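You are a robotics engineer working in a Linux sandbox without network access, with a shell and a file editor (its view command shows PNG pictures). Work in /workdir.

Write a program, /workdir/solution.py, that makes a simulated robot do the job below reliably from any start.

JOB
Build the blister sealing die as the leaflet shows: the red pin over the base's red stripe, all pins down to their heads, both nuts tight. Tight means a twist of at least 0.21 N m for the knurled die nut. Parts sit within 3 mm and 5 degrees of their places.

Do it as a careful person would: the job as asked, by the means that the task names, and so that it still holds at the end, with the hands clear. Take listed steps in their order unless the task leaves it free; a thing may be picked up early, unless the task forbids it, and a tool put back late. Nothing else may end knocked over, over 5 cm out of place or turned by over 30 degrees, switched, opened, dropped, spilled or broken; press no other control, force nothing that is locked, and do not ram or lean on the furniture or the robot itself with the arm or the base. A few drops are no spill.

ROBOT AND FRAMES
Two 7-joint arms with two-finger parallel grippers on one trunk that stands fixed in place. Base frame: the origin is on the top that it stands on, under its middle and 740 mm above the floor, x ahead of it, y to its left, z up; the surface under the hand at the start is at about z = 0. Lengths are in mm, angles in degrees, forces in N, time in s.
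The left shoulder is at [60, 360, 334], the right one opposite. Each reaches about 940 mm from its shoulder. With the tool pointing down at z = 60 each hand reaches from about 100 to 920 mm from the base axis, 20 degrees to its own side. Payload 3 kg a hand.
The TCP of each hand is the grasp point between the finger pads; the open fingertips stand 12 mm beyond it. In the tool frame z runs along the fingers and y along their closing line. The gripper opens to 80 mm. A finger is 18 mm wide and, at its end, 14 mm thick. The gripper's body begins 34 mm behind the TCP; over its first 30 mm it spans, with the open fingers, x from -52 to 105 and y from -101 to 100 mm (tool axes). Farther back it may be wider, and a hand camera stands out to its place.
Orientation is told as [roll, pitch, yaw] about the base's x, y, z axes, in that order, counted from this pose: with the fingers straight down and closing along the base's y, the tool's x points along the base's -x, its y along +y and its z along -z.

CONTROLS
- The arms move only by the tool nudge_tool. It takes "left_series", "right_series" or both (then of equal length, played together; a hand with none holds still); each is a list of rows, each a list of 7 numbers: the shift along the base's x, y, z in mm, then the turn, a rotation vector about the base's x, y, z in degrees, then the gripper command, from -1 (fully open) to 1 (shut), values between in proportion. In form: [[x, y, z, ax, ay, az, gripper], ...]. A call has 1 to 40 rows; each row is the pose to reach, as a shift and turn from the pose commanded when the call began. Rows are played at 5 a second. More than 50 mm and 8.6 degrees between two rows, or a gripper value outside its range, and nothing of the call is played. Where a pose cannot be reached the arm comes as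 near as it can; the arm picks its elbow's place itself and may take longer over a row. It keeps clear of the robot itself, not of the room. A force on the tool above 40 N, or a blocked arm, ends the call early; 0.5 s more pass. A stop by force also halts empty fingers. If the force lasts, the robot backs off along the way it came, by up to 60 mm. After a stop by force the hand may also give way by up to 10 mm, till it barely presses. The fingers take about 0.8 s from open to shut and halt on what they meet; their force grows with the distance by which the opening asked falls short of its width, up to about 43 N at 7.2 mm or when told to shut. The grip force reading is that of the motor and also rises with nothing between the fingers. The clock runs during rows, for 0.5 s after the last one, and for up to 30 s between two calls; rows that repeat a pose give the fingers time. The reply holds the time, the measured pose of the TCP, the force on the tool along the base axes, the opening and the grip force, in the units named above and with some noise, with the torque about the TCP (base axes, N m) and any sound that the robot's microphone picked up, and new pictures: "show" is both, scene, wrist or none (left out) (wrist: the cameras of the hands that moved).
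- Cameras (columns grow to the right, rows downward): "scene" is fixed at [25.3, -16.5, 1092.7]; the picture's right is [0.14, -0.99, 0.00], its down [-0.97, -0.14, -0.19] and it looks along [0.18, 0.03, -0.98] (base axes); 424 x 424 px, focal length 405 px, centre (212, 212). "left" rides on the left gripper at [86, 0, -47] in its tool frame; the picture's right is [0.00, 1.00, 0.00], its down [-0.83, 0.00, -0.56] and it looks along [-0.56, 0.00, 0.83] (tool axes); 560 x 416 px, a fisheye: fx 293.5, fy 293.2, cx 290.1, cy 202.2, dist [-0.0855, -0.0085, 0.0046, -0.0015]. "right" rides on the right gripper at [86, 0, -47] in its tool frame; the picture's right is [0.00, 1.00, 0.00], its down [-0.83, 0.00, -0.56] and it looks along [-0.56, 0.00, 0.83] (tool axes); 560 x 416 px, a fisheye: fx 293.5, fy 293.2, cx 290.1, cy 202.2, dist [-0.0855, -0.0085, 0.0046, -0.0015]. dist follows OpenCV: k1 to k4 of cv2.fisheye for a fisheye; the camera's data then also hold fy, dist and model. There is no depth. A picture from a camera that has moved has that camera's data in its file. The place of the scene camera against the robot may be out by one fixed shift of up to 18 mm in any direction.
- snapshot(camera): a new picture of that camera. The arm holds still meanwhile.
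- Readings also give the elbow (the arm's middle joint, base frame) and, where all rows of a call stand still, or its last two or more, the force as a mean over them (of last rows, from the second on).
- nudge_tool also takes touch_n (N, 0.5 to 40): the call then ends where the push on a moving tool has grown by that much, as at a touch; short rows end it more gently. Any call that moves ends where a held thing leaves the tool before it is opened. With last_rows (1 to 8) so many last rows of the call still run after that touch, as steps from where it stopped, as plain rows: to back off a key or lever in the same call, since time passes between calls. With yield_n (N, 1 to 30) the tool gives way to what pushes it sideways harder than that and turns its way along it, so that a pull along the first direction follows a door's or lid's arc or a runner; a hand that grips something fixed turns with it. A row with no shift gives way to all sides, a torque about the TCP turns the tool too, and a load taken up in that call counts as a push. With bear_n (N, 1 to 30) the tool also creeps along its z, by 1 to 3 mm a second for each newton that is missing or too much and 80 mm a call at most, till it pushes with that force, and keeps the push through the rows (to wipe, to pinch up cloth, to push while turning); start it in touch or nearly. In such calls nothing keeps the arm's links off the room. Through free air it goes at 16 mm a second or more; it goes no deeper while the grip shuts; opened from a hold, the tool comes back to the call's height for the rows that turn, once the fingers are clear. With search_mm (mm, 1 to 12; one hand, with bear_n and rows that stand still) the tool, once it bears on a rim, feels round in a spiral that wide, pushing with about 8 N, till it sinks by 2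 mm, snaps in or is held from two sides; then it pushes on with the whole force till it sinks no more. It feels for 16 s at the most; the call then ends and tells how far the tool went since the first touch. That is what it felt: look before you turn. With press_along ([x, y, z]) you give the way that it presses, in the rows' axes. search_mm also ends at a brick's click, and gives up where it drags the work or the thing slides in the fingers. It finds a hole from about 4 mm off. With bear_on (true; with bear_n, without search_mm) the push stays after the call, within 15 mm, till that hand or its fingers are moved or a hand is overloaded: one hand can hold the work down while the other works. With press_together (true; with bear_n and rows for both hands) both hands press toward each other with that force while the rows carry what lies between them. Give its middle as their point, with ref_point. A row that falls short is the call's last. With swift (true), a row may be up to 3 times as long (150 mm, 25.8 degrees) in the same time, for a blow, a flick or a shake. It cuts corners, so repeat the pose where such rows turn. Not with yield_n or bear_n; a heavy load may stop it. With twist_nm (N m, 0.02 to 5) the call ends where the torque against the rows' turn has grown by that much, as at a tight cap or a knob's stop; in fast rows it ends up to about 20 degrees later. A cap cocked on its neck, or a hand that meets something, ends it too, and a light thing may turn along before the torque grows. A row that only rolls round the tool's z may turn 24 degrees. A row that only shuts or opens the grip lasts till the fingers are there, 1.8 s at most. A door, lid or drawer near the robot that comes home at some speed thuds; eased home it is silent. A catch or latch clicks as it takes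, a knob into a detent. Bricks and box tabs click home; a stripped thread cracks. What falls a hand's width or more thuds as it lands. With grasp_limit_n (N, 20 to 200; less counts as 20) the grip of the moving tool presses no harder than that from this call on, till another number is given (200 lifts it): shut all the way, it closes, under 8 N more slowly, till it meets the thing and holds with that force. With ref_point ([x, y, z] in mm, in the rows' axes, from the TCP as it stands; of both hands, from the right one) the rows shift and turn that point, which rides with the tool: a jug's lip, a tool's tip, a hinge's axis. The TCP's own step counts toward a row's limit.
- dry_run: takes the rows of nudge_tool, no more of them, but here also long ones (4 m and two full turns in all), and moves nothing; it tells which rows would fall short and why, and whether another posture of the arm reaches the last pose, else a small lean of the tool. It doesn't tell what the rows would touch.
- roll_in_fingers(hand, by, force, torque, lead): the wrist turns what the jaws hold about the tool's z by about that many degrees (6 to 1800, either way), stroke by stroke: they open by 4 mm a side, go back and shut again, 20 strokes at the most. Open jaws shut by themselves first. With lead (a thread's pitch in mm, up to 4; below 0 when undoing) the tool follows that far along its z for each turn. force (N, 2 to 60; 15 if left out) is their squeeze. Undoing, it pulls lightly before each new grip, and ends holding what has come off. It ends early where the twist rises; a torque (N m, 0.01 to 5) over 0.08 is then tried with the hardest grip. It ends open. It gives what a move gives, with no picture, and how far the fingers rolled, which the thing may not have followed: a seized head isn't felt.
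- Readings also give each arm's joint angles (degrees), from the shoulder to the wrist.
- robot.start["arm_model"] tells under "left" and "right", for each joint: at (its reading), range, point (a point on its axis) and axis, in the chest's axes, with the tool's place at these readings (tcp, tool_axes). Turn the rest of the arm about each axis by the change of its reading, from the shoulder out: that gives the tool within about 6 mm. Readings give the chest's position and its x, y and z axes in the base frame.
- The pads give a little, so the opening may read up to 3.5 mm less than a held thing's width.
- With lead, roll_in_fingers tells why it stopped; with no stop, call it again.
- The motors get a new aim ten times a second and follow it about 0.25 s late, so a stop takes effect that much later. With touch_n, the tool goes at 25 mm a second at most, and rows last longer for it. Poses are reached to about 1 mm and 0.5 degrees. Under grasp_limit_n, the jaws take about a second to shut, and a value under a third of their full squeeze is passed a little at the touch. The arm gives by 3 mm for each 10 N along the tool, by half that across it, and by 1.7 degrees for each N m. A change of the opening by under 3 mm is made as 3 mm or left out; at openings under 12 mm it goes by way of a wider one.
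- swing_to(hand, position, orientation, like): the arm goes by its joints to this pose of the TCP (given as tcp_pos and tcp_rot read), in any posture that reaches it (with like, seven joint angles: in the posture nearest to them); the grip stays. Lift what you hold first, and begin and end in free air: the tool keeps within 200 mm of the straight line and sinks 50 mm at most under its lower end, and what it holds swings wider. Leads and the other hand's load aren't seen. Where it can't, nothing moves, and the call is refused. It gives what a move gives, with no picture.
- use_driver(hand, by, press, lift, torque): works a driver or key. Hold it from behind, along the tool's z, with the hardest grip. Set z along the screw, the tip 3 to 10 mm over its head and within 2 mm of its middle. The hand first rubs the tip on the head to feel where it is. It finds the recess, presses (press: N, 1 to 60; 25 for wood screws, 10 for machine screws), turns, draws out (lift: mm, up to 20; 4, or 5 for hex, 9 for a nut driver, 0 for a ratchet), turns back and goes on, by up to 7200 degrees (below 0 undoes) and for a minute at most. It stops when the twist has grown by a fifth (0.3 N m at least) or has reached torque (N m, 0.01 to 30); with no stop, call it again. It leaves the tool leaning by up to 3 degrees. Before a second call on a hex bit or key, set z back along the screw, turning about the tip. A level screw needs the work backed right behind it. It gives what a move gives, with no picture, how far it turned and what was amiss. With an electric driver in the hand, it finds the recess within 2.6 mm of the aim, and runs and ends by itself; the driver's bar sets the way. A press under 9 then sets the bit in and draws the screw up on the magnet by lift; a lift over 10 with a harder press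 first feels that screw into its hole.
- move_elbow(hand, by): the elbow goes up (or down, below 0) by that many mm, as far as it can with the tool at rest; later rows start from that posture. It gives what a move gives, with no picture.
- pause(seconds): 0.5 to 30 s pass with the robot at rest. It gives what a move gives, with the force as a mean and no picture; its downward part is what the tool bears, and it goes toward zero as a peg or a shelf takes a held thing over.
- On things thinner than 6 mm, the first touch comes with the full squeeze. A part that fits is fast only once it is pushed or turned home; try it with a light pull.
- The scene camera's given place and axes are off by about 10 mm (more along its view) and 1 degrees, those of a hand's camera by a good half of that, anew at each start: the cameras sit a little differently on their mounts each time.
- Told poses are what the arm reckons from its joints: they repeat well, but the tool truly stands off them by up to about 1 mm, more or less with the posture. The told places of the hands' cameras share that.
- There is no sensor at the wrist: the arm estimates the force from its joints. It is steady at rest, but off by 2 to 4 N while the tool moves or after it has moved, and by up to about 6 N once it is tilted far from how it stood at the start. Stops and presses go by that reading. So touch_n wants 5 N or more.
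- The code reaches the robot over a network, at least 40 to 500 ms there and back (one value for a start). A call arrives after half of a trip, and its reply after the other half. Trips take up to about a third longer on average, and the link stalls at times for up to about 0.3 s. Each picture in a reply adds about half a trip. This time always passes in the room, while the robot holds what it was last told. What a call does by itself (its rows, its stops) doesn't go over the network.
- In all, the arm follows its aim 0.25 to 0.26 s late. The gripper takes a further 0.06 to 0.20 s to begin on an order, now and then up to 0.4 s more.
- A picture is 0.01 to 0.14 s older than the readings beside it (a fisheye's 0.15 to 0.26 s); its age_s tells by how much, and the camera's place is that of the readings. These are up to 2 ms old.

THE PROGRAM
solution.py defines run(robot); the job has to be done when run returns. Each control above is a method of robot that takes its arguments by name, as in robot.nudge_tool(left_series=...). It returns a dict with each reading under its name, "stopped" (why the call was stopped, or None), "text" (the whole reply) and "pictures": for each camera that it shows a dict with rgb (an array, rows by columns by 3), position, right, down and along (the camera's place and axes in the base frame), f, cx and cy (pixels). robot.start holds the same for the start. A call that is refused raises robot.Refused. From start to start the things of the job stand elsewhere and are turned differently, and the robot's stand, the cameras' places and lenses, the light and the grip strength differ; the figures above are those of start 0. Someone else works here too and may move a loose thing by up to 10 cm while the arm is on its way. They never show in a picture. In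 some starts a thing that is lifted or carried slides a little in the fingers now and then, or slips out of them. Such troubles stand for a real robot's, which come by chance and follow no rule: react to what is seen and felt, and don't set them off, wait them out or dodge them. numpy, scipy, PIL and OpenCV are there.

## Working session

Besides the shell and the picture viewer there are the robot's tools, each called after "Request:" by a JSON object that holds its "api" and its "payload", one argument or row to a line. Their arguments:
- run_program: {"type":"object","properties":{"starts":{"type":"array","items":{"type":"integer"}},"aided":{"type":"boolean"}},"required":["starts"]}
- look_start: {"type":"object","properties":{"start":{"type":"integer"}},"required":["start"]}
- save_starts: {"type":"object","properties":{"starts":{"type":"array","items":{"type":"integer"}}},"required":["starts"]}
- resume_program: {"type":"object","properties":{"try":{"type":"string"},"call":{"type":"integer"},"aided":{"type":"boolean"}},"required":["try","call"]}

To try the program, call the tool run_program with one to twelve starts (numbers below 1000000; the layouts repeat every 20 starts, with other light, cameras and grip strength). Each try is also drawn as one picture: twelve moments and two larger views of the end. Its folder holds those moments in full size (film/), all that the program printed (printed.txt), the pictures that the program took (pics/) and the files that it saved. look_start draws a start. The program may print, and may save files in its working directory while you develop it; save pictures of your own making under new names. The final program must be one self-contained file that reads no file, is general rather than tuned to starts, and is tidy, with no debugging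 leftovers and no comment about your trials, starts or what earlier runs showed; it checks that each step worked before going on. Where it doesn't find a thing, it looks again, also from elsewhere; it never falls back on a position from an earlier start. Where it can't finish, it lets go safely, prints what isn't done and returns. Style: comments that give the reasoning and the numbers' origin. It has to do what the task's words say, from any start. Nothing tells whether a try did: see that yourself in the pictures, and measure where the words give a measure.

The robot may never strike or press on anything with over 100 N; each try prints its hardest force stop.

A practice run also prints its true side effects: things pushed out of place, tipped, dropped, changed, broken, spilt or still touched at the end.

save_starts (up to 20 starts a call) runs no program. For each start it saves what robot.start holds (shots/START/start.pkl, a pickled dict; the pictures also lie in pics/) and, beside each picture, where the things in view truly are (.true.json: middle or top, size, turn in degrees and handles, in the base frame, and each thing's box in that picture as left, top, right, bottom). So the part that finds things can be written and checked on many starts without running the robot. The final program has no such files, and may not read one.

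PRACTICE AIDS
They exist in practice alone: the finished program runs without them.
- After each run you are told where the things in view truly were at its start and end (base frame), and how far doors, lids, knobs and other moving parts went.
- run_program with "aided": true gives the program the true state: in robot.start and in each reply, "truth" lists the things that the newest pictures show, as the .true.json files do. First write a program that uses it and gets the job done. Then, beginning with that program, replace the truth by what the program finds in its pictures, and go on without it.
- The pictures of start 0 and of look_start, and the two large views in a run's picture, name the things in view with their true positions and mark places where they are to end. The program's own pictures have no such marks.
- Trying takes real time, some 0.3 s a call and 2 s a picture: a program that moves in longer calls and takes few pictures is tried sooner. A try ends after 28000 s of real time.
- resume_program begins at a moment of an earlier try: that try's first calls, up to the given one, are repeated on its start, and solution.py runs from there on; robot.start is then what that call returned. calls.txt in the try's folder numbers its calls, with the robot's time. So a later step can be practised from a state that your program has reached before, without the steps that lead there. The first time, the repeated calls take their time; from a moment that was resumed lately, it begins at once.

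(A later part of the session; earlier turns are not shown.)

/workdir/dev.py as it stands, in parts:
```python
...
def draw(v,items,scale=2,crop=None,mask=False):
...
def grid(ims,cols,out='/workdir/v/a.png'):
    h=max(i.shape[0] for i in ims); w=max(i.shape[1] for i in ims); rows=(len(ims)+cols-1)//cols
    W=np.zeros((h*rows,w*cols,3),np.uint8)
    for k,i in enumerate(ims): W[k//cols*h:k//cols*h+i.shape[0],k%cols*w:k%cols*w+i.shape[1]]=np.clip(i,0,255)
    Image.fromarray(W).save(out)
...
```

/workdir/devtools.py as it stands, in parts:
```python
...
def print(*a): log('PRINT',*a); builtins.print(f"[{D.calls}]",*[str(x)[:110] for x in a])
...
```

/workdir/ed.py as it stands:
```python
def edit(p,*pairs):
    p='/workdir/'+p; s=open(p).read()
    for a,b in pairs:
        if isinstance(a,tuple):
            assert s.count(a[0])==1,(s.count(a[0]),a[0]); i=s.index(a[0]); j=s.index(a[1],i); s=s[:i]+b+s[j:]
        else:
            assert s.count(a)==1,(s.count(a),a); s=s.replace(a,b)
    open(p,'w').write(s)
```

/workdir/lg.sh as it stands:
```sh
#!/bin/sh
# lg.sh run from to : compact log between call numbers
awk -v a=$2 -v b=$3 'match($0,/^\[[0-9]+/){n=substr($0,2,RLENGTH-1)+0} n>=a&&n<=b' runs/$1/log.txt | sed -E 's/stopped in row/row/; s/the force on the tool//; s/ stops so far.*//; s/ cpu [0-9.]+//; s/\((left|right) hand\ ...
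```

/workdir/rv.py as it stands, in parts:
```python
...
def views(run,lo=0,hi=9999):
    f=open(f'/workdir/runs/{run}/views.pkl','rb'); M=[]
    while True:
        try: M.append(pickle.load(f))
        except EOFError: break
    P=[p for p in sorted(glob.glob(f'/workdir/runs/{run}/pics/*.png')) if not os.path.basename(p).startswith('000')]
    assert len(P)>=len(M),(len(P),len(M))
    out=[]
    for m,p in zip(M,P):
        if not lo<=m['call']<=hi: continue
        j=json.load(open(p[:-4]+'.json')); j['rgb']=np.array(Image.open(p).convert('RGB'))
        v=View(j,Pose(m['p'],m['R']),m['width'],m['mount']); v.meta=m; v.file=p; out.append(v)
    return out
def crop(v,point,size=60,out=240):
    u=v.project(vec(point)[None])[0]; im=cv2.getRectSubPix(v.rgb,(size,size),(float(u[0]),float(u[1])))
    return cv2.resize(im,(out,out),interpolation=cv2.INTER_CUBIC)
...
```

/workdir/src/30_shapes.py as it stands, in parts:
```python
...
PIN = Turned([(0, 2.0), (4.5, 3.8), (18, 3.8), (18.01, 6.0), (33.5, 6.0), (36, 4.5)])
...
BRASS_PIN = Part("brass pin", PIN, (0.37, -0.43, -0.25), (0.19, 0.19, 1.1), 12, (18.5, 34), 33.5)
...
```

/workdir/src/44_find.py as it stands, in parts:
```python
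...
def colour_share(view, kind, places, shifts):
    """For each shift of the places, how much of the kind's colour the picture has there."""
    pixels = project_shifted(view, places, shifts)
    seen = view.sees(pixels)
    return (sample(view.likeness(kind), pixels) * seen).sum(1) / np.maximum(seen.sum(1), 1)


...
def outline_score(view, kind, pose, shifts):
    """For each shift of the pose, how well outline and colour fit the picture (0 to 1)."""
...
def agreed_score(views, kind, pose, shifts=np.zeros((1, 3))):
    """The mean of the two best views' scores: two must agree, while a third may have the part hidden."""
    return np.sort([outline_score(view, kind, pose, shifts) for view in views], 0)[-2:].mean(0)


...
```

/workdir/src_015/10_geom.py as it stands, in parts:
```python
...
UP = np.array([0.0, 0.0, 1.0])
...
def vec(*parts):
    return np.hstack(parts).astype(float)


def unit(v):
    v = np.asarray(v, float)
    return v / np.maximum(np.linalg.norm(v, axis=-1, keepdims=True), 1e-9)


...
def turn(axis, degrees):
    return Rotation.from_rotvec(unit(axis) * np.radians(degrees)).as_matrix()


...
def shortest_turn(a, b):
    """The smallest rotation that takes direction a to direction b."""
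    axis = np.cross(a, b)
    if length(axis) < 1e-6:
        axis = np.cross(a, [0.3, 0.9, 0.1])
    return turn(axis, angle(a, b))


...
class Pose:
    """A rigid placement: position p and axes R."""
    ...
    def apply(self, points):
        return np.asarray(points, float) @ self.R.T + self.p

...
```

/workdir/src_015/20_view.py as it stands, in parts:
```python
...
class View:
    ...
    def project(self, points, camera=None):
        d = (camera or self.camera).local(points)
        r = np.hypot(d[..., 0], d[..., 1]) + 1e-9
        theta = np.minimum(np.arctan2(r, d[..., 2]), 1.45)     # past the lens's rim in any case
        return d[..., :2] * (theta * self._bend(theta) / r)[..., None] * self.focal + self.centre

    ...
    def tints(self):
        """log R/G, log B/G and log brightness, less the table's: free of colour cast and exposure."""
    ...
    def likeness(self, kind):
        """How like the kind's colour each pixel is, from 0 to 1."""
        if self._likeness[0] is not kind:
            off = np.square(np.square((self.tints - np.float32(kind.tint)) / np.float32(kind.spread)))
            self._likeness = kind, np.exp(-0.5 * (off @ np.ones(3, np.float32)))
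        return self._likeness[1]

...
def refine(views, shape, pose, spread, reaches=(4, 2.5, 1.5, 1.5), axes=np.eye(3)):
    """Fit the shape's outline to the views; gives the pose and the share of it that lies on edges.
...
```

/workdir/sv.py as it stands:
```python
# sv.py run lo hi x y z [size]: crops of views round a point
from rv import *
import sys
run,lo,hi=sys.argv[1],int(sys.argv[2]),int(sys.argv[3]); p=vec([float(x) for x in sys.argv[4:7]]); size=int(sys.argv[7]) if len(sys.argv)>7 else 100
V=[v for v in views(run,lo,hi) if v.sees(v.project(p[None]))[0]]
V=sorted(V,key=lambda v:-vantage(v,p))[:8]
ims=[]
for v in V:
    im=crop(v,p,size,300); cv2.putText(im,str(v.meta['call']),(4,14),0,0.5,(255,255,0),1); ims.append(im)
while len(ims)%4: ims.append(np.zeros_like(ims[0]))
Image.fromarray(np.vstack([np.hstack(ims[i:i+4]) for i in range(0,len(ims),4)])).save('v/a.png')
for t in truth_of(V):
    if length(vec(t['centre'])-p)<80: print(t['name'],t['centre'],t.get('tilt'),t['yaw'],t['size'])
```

View /workdir/v/a.png

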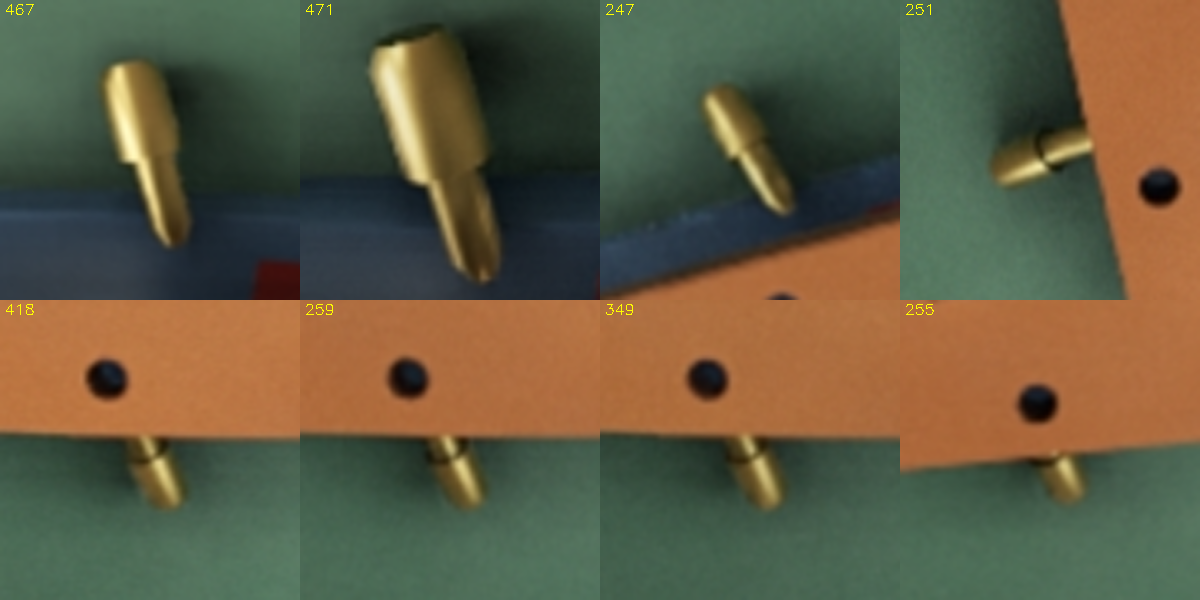

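```bash
cd /workdir && for r in runs/01[57]_start*; do echo "$r: $(grep -E "slipped|lost" $r/printed.txt | cut -c1-70 | tr '\n' ';')"; done; for s in 1 12 15; do echo "=== $s"; grep -E "PRINT|FORCED" runs/019_start$s/log.txt | sed -E 's/ cpu [0-9.]+//; s/ +/ /g; s/\[ /[/g' | cut -c1-110; done; for s in 5 7 13 18; do echo "=== $s"; grep -E "PRINT|FORCED" runs/019_start$s/log.txt | grep -v slipped | sed -E 's/ cpu [0-9.]+//; s/ +/ /g; s/\[ /[/g' | cut -c1-110; done
```

```text
runs/015_start1: 
runs/015_start11: [278] the brass pin slipped out of the fingers;
runs/015_start12: [145] the brass pin slipped out of the fingers;[519] the brass pin slipped out of the fingers;
runs/015_start16: [173] the gasket slipped out of the fingers;
runs/015_start17: 
runs/015_start19: [100] the spacer slipped out of the fingers;
runs/015_start2: [165] the gasket slipped out of the fingers;
runs/015_start3: [70] the spacer slipped out of the fingers;
runs/015_start5: 
runs/015_start6: 
runs/015_start8: 
runs/015_start9: 
runs/017_start10: 
runs/017_start11: 
runs/017_start12: [147] the brass pin slipped out of the fingers;
runs/017_start13: 
runs/017_start15: [90] the spacer slipped out of the fingers;[171] the spacer slipped out of the fingers;[248] the spacer slipped out of the fingers;
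runs/017_start19: 
runs/017_start2: 
runs/017_start8: 
=== 1
[183 300s] PRINT the left arm was held up: out of reach
[257 422s] FORCED DROP gasket
[258 426s] PRINT the gasket slipped out of the fingers
[319 513s] PRINT no loose gasket is in sight
[380 616s] PRINT no loose gasket is in sight
[441 724s] PRINT no loose gasket is in sight
[503 827s] PRINT no loose gasket is in sight
[564 928s] PRINT no loose gasket is in sight
[625 1032s] PRINT no loose gasket is in sight
[628 1058s] PRINT Not done: a gasket is not fitted; a brass pin is not fitted; a brass pin is not fitted; a br
=== 12
[110 169s] PRINT the spacer is not where it was seen
[216 338s] FORCED DROP brass pin
[217 342s] PRINT the brass pin slipped out of the fingers
[292 483s] FORCED DROP brass pin
[293 486s] PRINT the brass pin slipped out of the fingers
[376 653s] FORCED DROP brass pin
[377 655s] PRINT the brass pin slipped out of the fingers
[456 775s] FORCED DROP cavity plate
[457 777s] PRINT the cavity plate slipped out of the fingers
[630 1082s] FORCED DROP brass pin
[631 1085s] PRINT the brass pin slipped out of the fingers
[788 1309s] FORCED DROP brass pin
[789 1314s] PRINT the brass pin slipped out of the fingers
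[849 1395s] PRINT no way was found to take a brass pin
[910 1501s] PRINT no way was found to take a brass pin
[982 1644s] PRINT the brass pin is not where it was seen
[1044 1731s] PRINT no way was found to take a brass pin
[1105 1848s] PRINT no way was found to take a brass pin
[1166 1965s] PRINT no way was found to take a brass pin
[1228 2080s] PRINT no way was found to take a brass pin
[1231 2114s] PRINT Not done: a brass pin is not fitted; a red pin is not fitted; a nut is not fitted; a nut is
=== 15
[89 160s] PRINT the spacer slipped out of the fingers
[172 305s] FORCED DROP spacer
[173 309s] PRINT the spacer slipped out of the fingers
[349 611s] FORCED DROP gasket
[350 614s] PRINT the gasket slipped out of the fingers
[421 730s] PRINT no way was found to take a gasket
[496 854s] PRINT no way was found to take a gasket
[571 984s] PRINT no way was found to take a gasket
[643 1112s] PRINT no way was found to take a gasket
[715 1234s] PRINT no way was found to take a gasket
[787 1356s] PRINT no way was found to take a gasket
[859 1476s] PRINT no way was found to take a gasket
[861 1482s] PRINT Not done: a gasket is not fitted; a brass pin is not fitted; a brass pin is not fitted; a br
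=== 5
[160 266s] FORCED DROP cavity plate
[284 455s] FORCED DROP brass pin
[362 574s] FORCED DROP brass pin
[472 792s] FORCED DROP brass pin
[553 929s] FORCED DROP brass pin
[784 1303s] FORCED DROP nut
[931 1533s] PRINT The die is built and both nuts are tight.
=== 7
[367 595s] FORCED DROP nut
[405 677s] PRINT The die is built and both nuts are tight.
=== 13
[219 355s] FORCED DROP brass pin
[301 486s] FORCED DROP brass pin
[398 710s] PRINT the right arm was held up: stopped in row 2 (right hand): the force on the tool passed its li
[556 972s] FORCED DROP brass pin
[643 1115s] PRINT the brass pin is not where it was seen
[725 1262s] FORCED DROP brass pin
[810 1427s] PRINT the brass pin is not where it was seen
[905 1592s] FORCED DROP brass pin
[987 1763s] FORCED DROP brass pin
[1097 1953s] PRINT the brass pin is not where it was seen
[1205 2149s] PRINT the left arm was held up: out of reach
[1471 2588s] PRINT The die is built and both nuts are tight.
=== 18
[96 138s] FORCED DROP spacer
[259 353s] FORCED DROP brass pin
[391 524s] FORCED DROP brass pin
[528 716s] FORCED DROP nut
[638 882s] FORCED DROP nut
[702 967s] PRINT no way was found to take a nut
[778 1104s] PRINT the nut is not where it was seen
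[840 1180s] PRINT no way was found to take a nut
[998 1455s] PRINT The die is built and both nuts are tight.
```

```bash
cd /workdir && python sv.py 019_start12 789 850 386 -162 6 160; grep -A9 -E "^\[849.*take_stock" runs/019_start12/log.txt | sed -E 's/ +/ /g' | cut -c1-120; cp v/a.png v/b.png; python sv.py 019_start15 350 421 220 -365 40 400; cp v/a.png v/c.png;  python sv.py 019_start1 258 320 259 -145 53 400; python -c "
from PIL import Image
ims=[Image.open(f'/workdir/v/{n}.png').crop((0,0,1200,300)) for n in 'bca']
W=Image.new('RGB',(1200,900))
for i,m in enumerate(ims): W.paste(m,(0,300*i))
W.save('/workdir/v/a.png')"
```

```text
brass guide pin [386.0, -162.0, 6.0] 90 -53.0 [12.0, 12.0, 36.0]
[849 1395s] take_stock 
 leaflet [ 470.5 -181.6 0. ] tilt 0.0 yaw -90.7
 tray [ 381.3 -298.1 12. ] tilt 0.0 yaw -93.0
 rack [360.3 118.9 30. ] tilt 0.0 yaw -90.0
 base [ 249.7 -128.7 11.8] tilt 0.0 yaw -90.2
 brass pin [ 400.2 -150.7 6.2] tilt 91.3 az -141 yaw -51.7
 nut [ 377.7 -319. 3.5] tilt 0.0 yaw 0.0
 nut [ 374.8 -373.8 3.2] tilt 0.0 yaw 0.0
 red pin [464. 144. 0.1] tilt 0.0 yaw 0.0
 cpu 9.7
orange sealing gasket [220.0, -365.0, 40.0] 15 -83.0 [270.0, 112.0, 5.0]
brown cavity plate [250.0, -80.0, 45.0] 0 -90.0 [270.0, 112.0, 10.0]
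orange sealing gasket [259.0, -145.0, 53.0] 0 -89.0 [270.0, 112.0, 5.0]
die spacer [250.0, -198.0, 26.0] 0 -90.0 [21.0, 21.0, 28.0]
```

View /workdir/v/a.png

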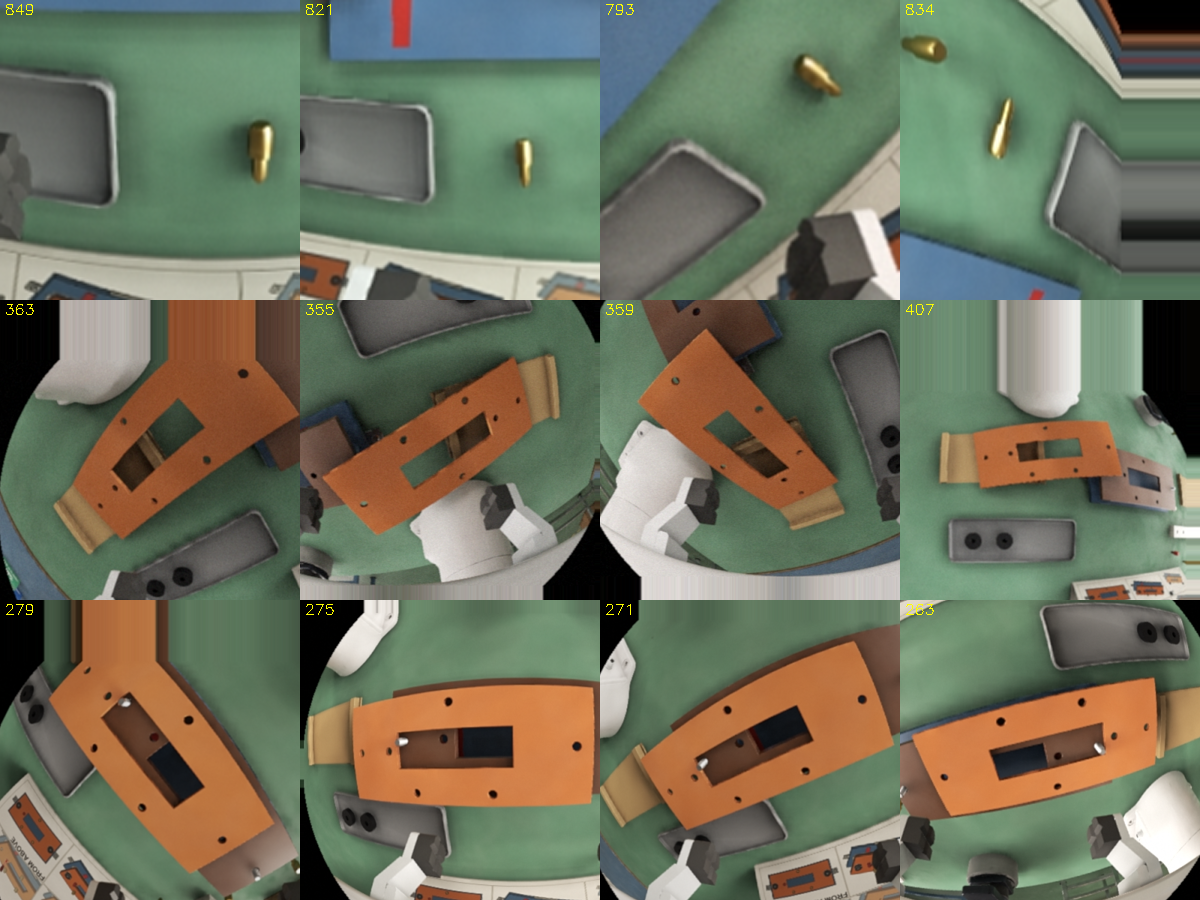

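```bash
cd /workdir && ls runs/019_start12/pics | sed -n '1,3p;200,203p' ; python - <<'EOF'
from ed import edit
edit('/workdir/rv.py',("sorted(glob.glob(f'/workdir/runs/{run}/pics/*.png'))","sorted(glob.glob(f'/workdir/runs/{run}/pics/*.png'),key=lambda p:int(os.path.basename(p).split('_')[0]))"))
EOF
python sv.py 019_start12 789 850 386 -162 6 160; ./lg.sh 019_start15 409 421 330 | grep -v "^\[[0-9]*\] *swing" | cut -c1-260 | head -50; ./lg.sh 019_start12 849 849 200 | tail -12
```

```text
000_left.json
000_left.png
000_right.json
174_left.png
178_left.json
178_left.png
182_left.json
brass guide pin [386.0, -162.0, 6.0] 90 -53.0 [12.0, 12.0, 36.0]
[409] r 20 [380.1 -90.1 319.6] [-0.1 27.8 -0.1] F [0.9 -0.1 -0.4] w 79.9 
[411] find_plate gasket [220.4 -365.8 42.9] tilt 14.6 az -84 yaw -82.7 truth [220. -365. 42.5] tilt 15 yaw -83.0 ERR [0.4 -0.8 0.4]
[411] find_turned brass pin 0.77@[454 145 18]/0 0.62@[298 26 18]/0 0.53@[28 145 20]/0 0.30@[199 291 8]/91 0.28@[261 291 7]/91
[411] find_turned red pin 0.73@[421 51 18]/0 0.27@[491 -135 59]/36 0.26@[499 -104 65]/101 0.26@[490 -87 57]/50 0.22@[496 -188 67]/46
[411] find_turned nut 0.83@[386 -501 12]/0 0.83@[386 -446 12]/0 0.53@[-6 112 13]/46 0.33@[-27 -6 13]/43 0.24@[404 -312 26]/96 0.23@[359 -312 26]/89
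[411] take_stock 
 leaflet [472.6 -94. 0. ] tilt 0.0 yaw -89.5
 tray [386.3 -428.2 12. ] tilt 0.0 yaw -89.9
 rack [360.6 119.5 30. ] tilt 0.0 yaw -90.4
 base [250.2 -129.6 12.2] tilt 0.0 yaw -89.9
 brass pin [298.3 25.6 0.3] tilt 0.0 yaw 0.0
 gasket [220.4 -365.8 42.9] tilt 14.6 az -84 yaw -82.7
 red pin [420.6 51.1 0.4] tilt 0.0 yaw 0.0
 nut [386.1 -445.8 4.2] tilt 0.0 yaw 0.0
 brass pin [453.7 145.4 0.3] tilt 0.0 yaw 0.0
 brass pin [28.1 144.8 2. ] tilt 0.0 yaw 0.0
 nut [386.3 -500.6 4.4] tilt 0.0 yaw 0.0
 
[411] STATE next_action
[412] r 20 [420.4 -470.5 393.7] [0. 7.3 0. ] F [0.6 1.7 -1. ] w 79.9 
[413] r 7 [370. -561.1 420.1] [0. -0.2 0. ] F [1. 0.9 -0.7] w 79.9 
[415] dry left hand would fall short: row 9, 11, 12, 13, 14, 15 (row 9: the arm would meet the other arm; short by 12.0 mm and 1.0 degrees; another posture of the arm reaches the l
[416] dry left hand would fall short: row 9, 11, 12, 13, 14, 15, 16 (row 9: the arm would meet the other arm; short by 22.0 mm and 1.0 degrees; another posture of the arm reaches t
[417] dry left hand would fall short: row 9, 11, 12, 13, 14, 15 (row 9: the arm would meet the other arm; short by 12.0 mm and 1.0 degrees; another posture of the arm reaches the l
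[418] dry left hand would fall short: row 9, 11, 12, 13, 14, 15, 16 (row 9: the arm would meet the other arm; short by 22.0 mm and 1.0 degrees; another posture of the arm reaches t
[419] dry left hand would fall short: row 9, 11, 12, 13, 14, 15 (row 9: the arm would meet the other arm; short by 12.0 mm and 1.0 degrees; another posture of the arm reaches the l
[420] dry left hand would fall short: row 9, 11, 12, 13, 14, 15, 16 (row 9: the arm would meet the other arm; short by 22.0 mm and 1.0 degrees; another posture of the arm reaches t
[421] dry left hand would fall short: row 9, 11, 12, 13, 14, 15 (row 9: the arm would meet the other arm; short by 12.0 mm and 1.0 degrees; another posture of the arm reaches the l
[421] PRINT no way was found to take a gasket
[421] STATE recover
 leaflet [470.5 -181.6 0. ] tilt 0.0 yaw -90.7
 tray [381.3 -298.1 12. ] tilt 0.0 yaw -93.0
 rack [360.3 118.9 30. ] tilt 0.0 yaw -90.0
 base [249.7 -128.7 11.8] tilt 0.0 yaw -90.2
 brass pin [400.2 -150.7 6.2] tilt 91.3 az -141 yaw -51.7
 nut [377.7 -319. 3.5] tilt 0.0 yaw 0.0
 nut [374.8 -373.8 3.2] tilt 0.0 yaw 0.0
 red pin [464. 144. 0.1] tilt 0.0 yaw 0.0
 
[849] STATE next_action
[849] PRINT no way was found to take a brass pin
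[849] STATE recoverTraceback (most recent call last):
  File "<stdin>", line 2, in <module>
  File "/workdir/ed.py", line 2, in edit
    p='/workdir/'+p; s=open(p).read()
                       ~~~~^^^
FileNotFoundError: [Errno 2] No such file or directory: '/workdir//workdir/rv.py'
```

View /workdir/v/a.png

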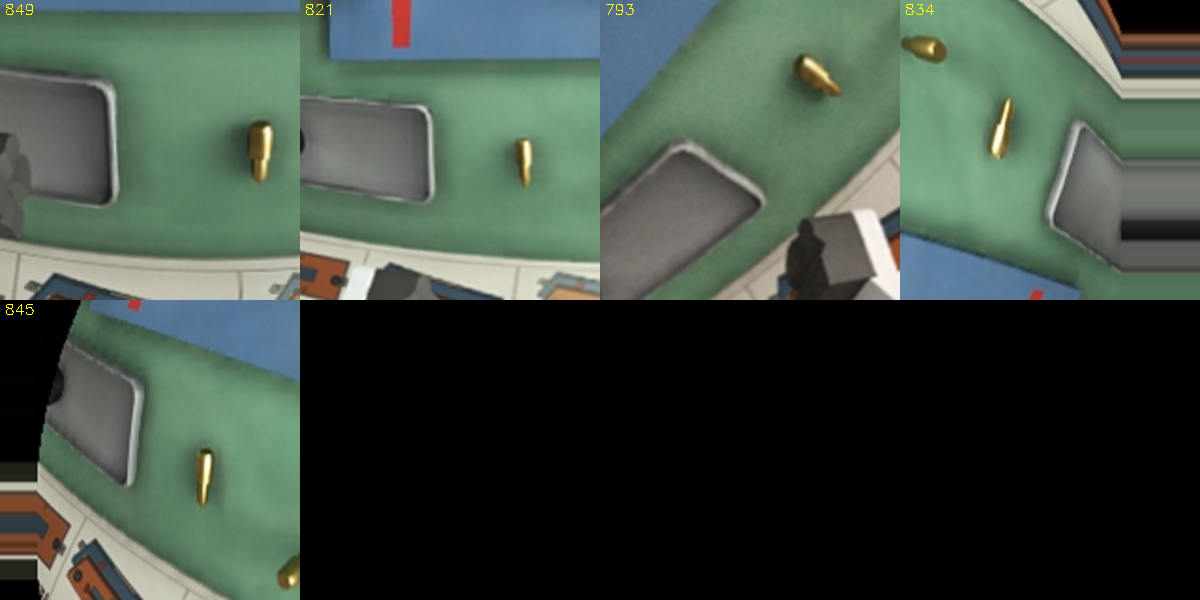

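```bash
cd /workdir && python - <<'EOF'
from ed import edit
edit('rv.py',("sorted(glob.glob(f'/workdir/runs/{run}/pics/*.png'))","sorted(glob.glob(f'/workdir/runs/{run}/pics/*.png'),key=lambda p:int(os.path.basename(p).split('_')[0]))"))
EOF
./lg.sh 019_start13 384 402 230 | grep -v find_turned | grep -v "^ "; echo; ./lg.sh 019_start13 1195 1206 230 | grep -v "^ "; echo; ./lg.sh 019_start1 176 184 260
```

```text
[386] r 2 [95.9 -103.7 80.3] [-0.1 29.7 7.1] F [0.1 1.3 2.2] w 24.2 
[387] r 1 [96. -103.9 61.4] [-0.1 29.6 7.1] F [-1.1 1.1 1.2] w 24.2 
[389] fit_turned brass pin 0.55 [122. -99.8 4.3] tilt 82.1 az -171 yaw -55.3 truth [104. -102. 6.] tilt 90 yaw 99.0 ERR [0.4 -0.7 0.8]
[390] within_reach PLAN brass pin at [122. -99.8 4.3] tilt 82.1 az -171 yaw -55.3 -> right cost 2.2+1.2 grasp [96.3 -104. 17.1] rpy [-0. 30. 9.3] place [551.4 -153.1 15.1] rpy [-1.3 22.1 -45.5] short 0.4 REST
[391] r 1 [96.9 -104.5 61.2] [-0.1 29.6 8.9] F [-0.1 1.3 0.6] w 24.2 
[392] r 1 [96.9 -104.5 48.2] [-0.1 29.7 8.9] F [-0.6 -0.2 1.7] w 24.2 
[393] r 8 {'touch_n': 7} [96.4 -104.7 16.7] [-0.1 29.6 8.9] F [-1.4 1.1 0.8] w 24.2 
[394] r 1 {'grasp_limit_n': 200} [96.6 -104.8 16.7] [-0.1 29.6 8.9] F [-1.6 1.6 0.8] w 11.3 
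[395] r 3 [96.7 -104.5 36.6] [-0.1 29.6 8.9] F [-0.6 1.4 -3.2] w 11.3 
[396] r 2 [96.3 -104.8 80. ] [-0.1 29.6 8.9] F [0.1 0.9 -0.4] w 11.3 
[397] r 19 [551.9 -153.8 80.7] [-1.4 21.3 -45.9] F [-1. 2.8 -0.9] w 11.3 
[398] r 2 [551.5 -153.1 41.8] [-1.5 21.3 -45.9] F [-1.2 1.2 1.2] w 11.3 STOP row 2 passed its limit at 40 N (the readings are
[398] PRINT the right arm was held up: row 2 passed its limit at 40 N (the readings are from after the stop)
[398] STATE recover
[399] r 2 [551.5 -153.4 81. ] [-1.5 21.3 -45.9] F [-1.2 1.1 -0.6] w 11.3 
[400] r 20 [533.4 -108.2 81.4] [-1.3 21.6 60.2] F [-0.5 0.1 -0.8] w 11.3 
[401] r 14 [564.3 17.9 81.4] [-1.2 21.8 134.9] F [0.9 1.7 -1.7] w 11.3 
[402] r 2 [564.6 17.3 35.1] [-1.2 21.8 134.8] F [-0.5 2.7 -0.7] w 11.3 

[1196] fit_turned brass pin 0.57 [537.4 129.6 4.2] tilt 84.6 az -136 yaw -41.7 truth [525. 118. 6.] tilt 90 yaw 135.0 ERR [-0.5 -0.8 -0.1]
[1197] within_reach PLAN brass pin at [537.4 129.6 4.2] tilt 84.6 az -136 yaw -41.7 -> left cost 1.7+2.3 grasp [515.7 108.7 17.1] rpy [0. 30. -136.] place [199.4 -122. 69.4] rpy [0. -54.6 -53.2] short 1.4 
[1198] l 2 [515.7 108. 62. ] [-0.3 30. -136.5] F [0.9 0.4 0.6] w 24.5 
[1199] l 1 [515.3 108.3 48.9] [-0.3 29.9 -136.4] F [1.6 0.1 1. ] w 24.5 
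[1200] l 8 {'touch_n': 7} [515.4 108.4 16.4] [-0.4 29.9 -136.4] F [-0.5 0.1 -0.1] w 24.5 
[1201] l 1 {'grasp_limit_n': 200} [515.4 108.3 16.6] [-0.3 29.9 -136.4] F [-0.5 -0.1 0.3] w 10.8 
[1202] l 3 [515. 108.4 36.4] [-0.4 29.9 -136.4] F [-0.7 1.1 0.2] w 10.8 
[1203] l 2 [515.4 108.7 81.1] [-0.4 29.9 -136.4] F [-0.6 1.2 0. ] w 10.8 
[1204] l 20 [210.4 -113.9 115.2] [0. -30.8 -77.4] F [2.4 -0.3 -1.1] w 10.8 
[1205] l 8 [201.4 -127.1 115.7] [0.4 -38.4 -69.7] F [1.1 0.4 -0.5] w 10.8 left hand out of reach, approached as far as the arm can: row 4 (row 4: joint 6 at its end (1 is at the shoulder); short by 3.0 mm and 6.0 degrees) |
[1205] PRINT the left arm was held up: out of reach
[1205] STATE recover
[1206] l 18 [443.8 -103.5 84.5] [4.8 24.6 -132. ] F [0.4 0.4 1.1] w 10.8 

[176] dry left hand would fall short: row 9, 11, 12, 13, 14, 15, 16 (row 9: the arm would meet the other arm; short by 20.0 mm and 1.0 degrees; another posture of the arm reaches t
[177] dry left hand would fall short: row 9 (row 9: the arm would meet the other arm; short by 25.0 mm and 2.0 degrees; another posture of the arm reaches the last pose)
[177] within_reach PLAN gasket at [229.5 -414.7 21.7] tilt 0.9 yaw -90.1 -> left cost 4.0+0.1 grasp [266.8 -444.7 28.2] rpy [0.9 -15. -90.3] place [286.5 -109.8 61.5] rpy [0. -15.1 -90.1] short 0.0 
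[178] l 20 [582. 199.2 308.2] [0.6 -6.6 -41.2] F [-1.4 1.7 1.9] w 49.0 
[179] l 20 [380. -281.1 174.7] [0.9 -13.1 -79.9] F [-0.4 2. 2. ] w 49.0 
[180] l 5 [248.4 -377.1 142.9] [0.7 -15. -89.9] F [-1.2 1.6 1.7] w 49.0 
[183] l 3 [255.7 -404.7 114.6] [0.8 -14.9 -90.1] F [0.7 2.2 1.2] w 49.0 left hand out of reach, approached as far as the arm can: row 2 (row 2: the arm would meet the robot's body; short by 26.0 mm and 0.0 degrees)
[183] PRINT the left arm was held up: out of reach
[183] STATE recover
```

```bash
cd /workdir && for r in 019_start13 019_start12 019_start18 017_start2 019_start0; do echo == $r; grep -B1 "not where" runs/$r/log.txt | grep fit_ | sed -E 's/ cpu [0-9.]+//; s/ +/ /g; s/\[ /[/g' | cut -c1-190; done; ./lg.sh 019_start18 638 860 200 | grep -E "find_turned nut|PLAN|fit_turned|PRINT| nut \["
```

```text
== 019_start13
[643 1115s] fit_turned brass pin 0.39 [587.3 -37.4 6. ] tilt 86.6 az 126 yaw 35.2 truth [577. -22. 6.] tilt 90 yaw 34.0 ERR [-0.4 -1. 1. ]
[810 1427s] fit_turned brass pin 0.29 [526.2 505.2 36. ] tilt 180.0 az -108 yaw -36.9 truth [577. -22. 6.] tilt 90 yaw 34.0 ERR [-50.8 527.2 12. ]
[1097 1953s] fit_turned brass pin 0.31 [528.7 18.2 5.7] tilt 90.1 az -135 yaw -45.1 truth [474. 109. 6.] tilt 90 yaw 144.0 ERR [42. -103.5 -0.3]
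== 019_start12
[110 169s] fit_turned spacer 0.45 [382.8 -219.2 4.6] tilt 0.0 yaw 0.0 truth [383. -220. 18.] tilt 0 yaw -93.0 ERR [-0.2 0.8 0.6]
[982 1644s] fit_turned brass pin 0.30 [576.7 503.1 0.2] tilt 0.0 yaw 0.0 truth [386. -162. 6.] tilt 90 yaw -53.0 ERR [190.7 665.1 12.2]
== 019_start18
[778 1104s] fit_turned nut 0.34 [458.8 -500.4 18.6] tilt 87.0 az 179 yaw -4.9 truth [444. -487. 19.] tilt 90 yaw -169.0 ERR [6.8 -13.3 0. ]
== 017_start2
[226 386s] fit_turned brass pin 0.27 [394.5 263.4 5. ] tilt 85.5 az 5 yaw 68.1 truth [467. 234. 6.] tilt 90 yaw -69.0 ERR [-54.6 30.9 0.4]
== 019_start0
[641 1049s] fit_turned spacer 0.20 [419.5 -174.9 4.5] tilt 0.0 yaw 0.0 truth [300. -98. 26.] tilt 0 yaw -102.0 ERR [119.5 -76.9 -7.5]
[639] PRINT the nut slipped out of the fingers
[702] find_turned nut 0.45@[-12 19 12]/38 0.39@[-21 -7 12]/46 0.38@[444 -493 17]/36 0.35@[296 -242 88]/32 0.33@[290 -275 27]/37 0.31@[430 -284 20]/91
 nut [-7.4 16.4 5.6] tilt 38.4 az 151 yaw 8.0
[702] PRINT no way was found to take a nut
[767] find_turned nut 0.35@[445 -494 16]/42 0.31@[-25 20 16]/84 0.31@[307 -267 25]/26 0.29@[-25 -23 16]/43 0.28@[427 -290 19]/86 0.24@[297 27 29]/98
 nut [447.2 -498.4 9.6] tilt 41.9 az 115 yaw 3.6
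[771] within_reach PLAN nut at [447.2 -498.4 9.6] tilt 41.9 az 115 yaw 3.6 -> right cost 2.5+0.3 grasp [444.4 -492.2 23.8] rpy [0. 30. 114.5] place [303.4 -11.5 77.9] rpy [0. -11.9 177. ] short 0.0 
[778] fit_turned nut 0.34 [458.8 -500.4 18.6] tilt 87.0 az 179 yaw -4.9 truth [444. -487. 19.] tilt 90 yaw -169.0 ERR [6.8 -13.3 0. ]
[778] PRINT the nut is not where it was seen
[840] find_turned nut 0.57@[443 -487 19]/91 0.42@[-20 -7 12]/45 0.35@[296 -242 89]/33 0.29@[11 5 12]/38 0.28@[2 38 10]/42 0.24@[312 -265 28]/32
 nut [-16.8 -11.3 6.6] tilt 44.7 az 128 yaw 5.0
[840] PRINT no way was found to take a nut
```

```bash
cd /workdir && grep -A5 -E "^\[36[0-9].*take_stock" runs/019_start13/log.txt | sed -E 's/ +/ /g' | cut -c1-120; cat > t10.py <<'EOF'
from rv import *
ims=[]
for run,lo,hi,p,ax in (('019_start13',636,643,(577,-22,6),126),('019_start13',384,389,(104,-102,6),-171),('019_start13',1190,1196,(525,118,6),-136),('019_start14',464,471,(372,-169,11),None)):
    V=views(run,lo,hi)[-2:]
    axis=turn(UP,ax)[:,0] if ax is not None else unit(vec(0.93*turn(UP,15)[:2,0],-0.37))
    pose=Pose(vec(p)-18*axis,shortest_turn(UP,axis))
    pose,q=refine(V,PIN,pose,(3,3,2,12,12,12))
    print(run,'q',round(q,2),'agreed',agreed_score(V,BRASS_PIN,pose),'tilt',pose.tilt,pose.apply(PIN.middle),[ (colour_share(v,BRASS_PIN,pose.apply(PIN.skin),np.zeros((1,3))).round(2), outline_score(v,BRASS_PIN,pose,np.zeros((1,3))).round(2)) for v in V])
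    ims.append(draw(V[1],[(PIN,pose)],4,300))
    u=V[1].project(pose.apply(PIN.middle)[None])[0]
    ims.append(cv2.resize(cv2.getRectSubPix(np.uint8(255*V[1].likeness(BRASS_PIN)),(75,75),tuple(map(float,u))),(300,300))[...,None].repeat(3,2))
grid(ims,4)
EOF
python t10.py
```

```text
[362 574s] take_stock 
 leaflet [-119.1 432.7 0. ] tilt 0.0 yaw -91.4
 tray [ 355.8 -414.4 12. ] tilt 0.0 yaw -94.2
 rack [358. 120.6 30. ] tilt 0.0 yaw -89.5
 base [ 249.3 -129.7 12.4] tilt 0.0 yaw -89.8
 brass pin [ 121.3 -100.5 9.5] tilt 96.7 az -172 yaw -127.5
019_start13 q 0.7 agreed [0.28] tilt 84.90204235851148 [576.85 -22.66   6.26] [(array([0.]), array([0.12])), (array([0.66]), array([0.44]))]
019_start13 q 0.74 agreed [0.55] tilt 83.82250726451686 [ 104.9  -102.68    5.02] [(array([0.81]), array([0.54])), (array([0.84]), array([0.56]))]
019_start13 q 0.81 agreed [0.54] tilt 83.94040003265478 [524.51 117.18   5.82] [(array([0.94]), array([0.51])), (array([0.91]), array([0.58]))]
019_start14 q 0.75 agreed [0.54] tilt 109.13334953906788 [ 372.38 -168.92   13.56] [(array([0.72]), array([0.52])), (array([0.7]), array([0.56]))]
```

View /workdir/v/a.png

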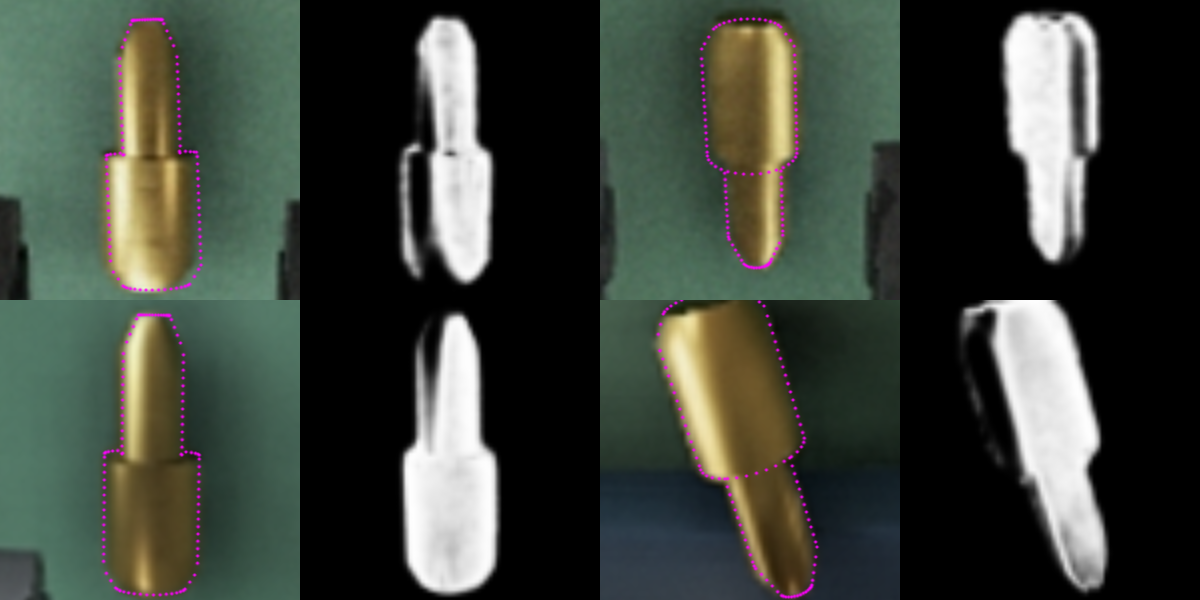

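```bash
cd /workdir && cat > t10.py <<'EOF'
from rv import *
V=views('019_start13',636,643)[-2:]
v=V[0]; p=vec(577,-22,6)
u=v.project(p[None])[0].astype(int); print(u, v.meta['call'])
t=v.tints[u[1]-2:u[1]+3,u[0]-9:u[0]+10].mean(0); print(t.T, v.rgb[u[1],u[0]-9:u[0]+10].T)
grid([v.rgb,V[1].rgb],2)
EOF
python t10.py; grep -A1 "take_stock" runs/019_start*/log.txt runs/017_start*/log.txt | grep leaflet | sed -E 's/runs.//; s/.log.txt//; s/ +/ /g; s/tilt 0.0//' | awk '{k=$1; $1=""; if(k!=p){printf "\n%s",k}; p=k; gsub(/leaflet|yaw|\[|\]| 0\. /,""); printf " |%s",$0}' | cut -c1-250
```

```text
[247 272] 639
[[ 0.04  0.1   0.17  0.22  0.27  0.31  0.35  0.39  0.45  0.49  0.51  0.47  0.45  0.44  0.4   0.3   0.19  0.11  0.06]
 [-0.01 -0.03 -0.04 -0.03 -0.03 -0.02 -0.03 -0.14 -0.28 -0.42 -0.45 -0.34 -0.3  -0.34 -0.44 -0.37 -0.22 -0.11 -0.05]
 [-0.14 -0.15 -0.09  0.02  0.13  0.32  0.5   0.33  0.05 -0.19 -0.21  0.03  0.12 -0.1  -0.55 -0.82 -0.84 -0.76 -0.67]] [[ 87  82  78  85  99 135 228 206 163 122 117 165 173 111  56  36  33  43  49]
 [114 105  92  94 104 134 219 191 142 101  94 141 149  94  50  36  41  53  63]
 [ 95  84  68  70  78 104 184 142  91  50  43  85  93  48  15  13  22  38  51]]

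019_start0- |  514.3 21.7  -90.8 |  -51.7 480.3  -88.8 |  515.9 21.4  -90.9 |  -68.8 489.8  -89.2 |  515.2 22.1  -90.8 |  -75.9 481.1  -93.6 |  608.7 0.2  -93.8
019_start1- |  456. -52.3  -90.4 |  456. -52.3  -90.4 |  456.7 -52.3  -90.5 |  456.7 -52.3  -90.5 |  456.4 -52.8  -90.4 |  456.4 -52.8  -90.4 |  456.6 -52.3  -90.5 |  456.6 -52.3  -90.5
019_start12- |   470.2 -181.3  -90.8 |   470.2 -181.3  -90.8 |   470.8 -180.6  -90.9 |   470.8 -180.6  -90.9 |   470.8 -180.6  -90.9 |   470.8 -180.6  -90.9 |   470.5 -181.6  -90.7 |   470.5 -181.6  -90.7 |   471. -180.8  -90.8 |   471. -180.8  -90.8
019_start13- |   434.3 -157.1  -86.7 |   434.3 -157.1  -86.7 |  -119.1 432.7  -91.4 |   573.9 -188.7  -109.2 |   576.3 -190.  -108.8 |   575.9 -190.4  -108.7 |   575.2 -186.7  -109.1 |   576.8 -189.6  -108.9 |   574.6 -188.6  -109.1 |   574.5 -188.  
019_start14- |   509. -170.8  -91.6 |   508.7 -170.5  -91.6 |   509.7 -169.3  -91.7 |   509.7 -169.3  -91.7 |   509.7 -169.3  -91.7 |   509.7 -169.3  -91.7 |   509.6 -169.6  -91.7 |   509.6 -169.6  -91.7 |   509.4 -170.5  -91.7
019_start15- |  471.2 -93.4  -89.6 |  471.2 -93.4  -89.6 |  472.6 -94.  -89.5 |  472.6 -94.  -89.5 |  -117.6 442.6  -79.3 |  -117.6 442.6  -79.3 |  472.3 -93.8  -89.5 |  -94.4 451.  -84.0 |  471.9 -94.8  -89.4 |  471.9 -94.8  -89.4
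019_start18- |  509.7 -81.1  -93.6 |  509.3 -81.7  -93.5 |  509.4 -81.7  -93.6 |  510.1 -81.5  -93.7 |  509.5 -81.2  -93.7 |  509.2 -81.1  -93.7 |  509.8 -81.1  -93.7 |  509.8 -80.3  -93.7 |  509.8 -81.  -93.7
019_start4- |  478.9 86.7  -78.3 |  478.9 86.7  -78.3 |  481.4 87.9  -78.3 |  481.4 87.9  -78.3 |  481.3 87.6  -78.5 |  481.3 87.6  -78.5 |  481.5 87.6  -78.2 |  479.9 88.3  -78.2 |  479.9 88.3  -78.2
019_start5- |   470.9 -139.2  -90.0 |   470.9 -139.2  -90.0 |   472.2 -138.5  -90.1 |   472.2 -138.5  -90.1 |  -102.7 469.7  -94.7 |   527.7 -116.9  -103.1 |   529. -117.4  -103.0
019_start7- |  508.5 -78.5  -89.6
017_start10- |   448.9 -132.7  -90.9 |   448.9 -132.7  -90.9 |   448.9 -132.7  -90.9 |   448.9 -132.7  -90.9 |   448.9 -132.7  -90.9 |   448.9 -132.7  -90.9 |   448.9 -132.7  -90.9 |   448.9 -132.7  -90.9
017_start11- |   504.7 -135.7  -88.5
017_start12- |   469.5 -180.2  -90.6 |   469.5 -180.2  -90.6 |   470.2 -179.7  -90.7 |   470.2 -179.7  -90.7 |   469.6 -180.1  -90.6 |   469.6 -180.1  -90.6 |   470. -179.5  -90.7 |   470. -179.5  -90.7 |   470. -179.5  -90.7 |   470. -179.5  -90.7 |
017_start13- |   433.9 -158.  -86.8 |   433.9 -158.  -86.8 |  -116.9 427.9  -91.2 |  -117.4 421.8  -90.2 |   434.4 -157.5  -87.0 |   434.4 -157.5  -87.0 |  -117.1 436.2  -91.2 |  -117.1 427.  -90.5
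017_start15- |  470.9 -93.8  -89.6 |  469.9 -94.4  -89.6 |  469.9 -94.4  -89.6 |  469.9 -94.4  -89.6 |  469.9 -94.4  -89.6 |  469.9 -94.4  -89.6 |  471.6 -93.8  -89.5 |  471.6 -93.8  -89.5 |  471.3 -94.1  -89.6 |  471.3 -94.1  -89.6 |  471.7 -93.8  -
017_start2- |  437.5 -45.7  -91.7 |  437.5 -45.7  -91.7
017_start8- |   466.7 -151.2  -89.4
```

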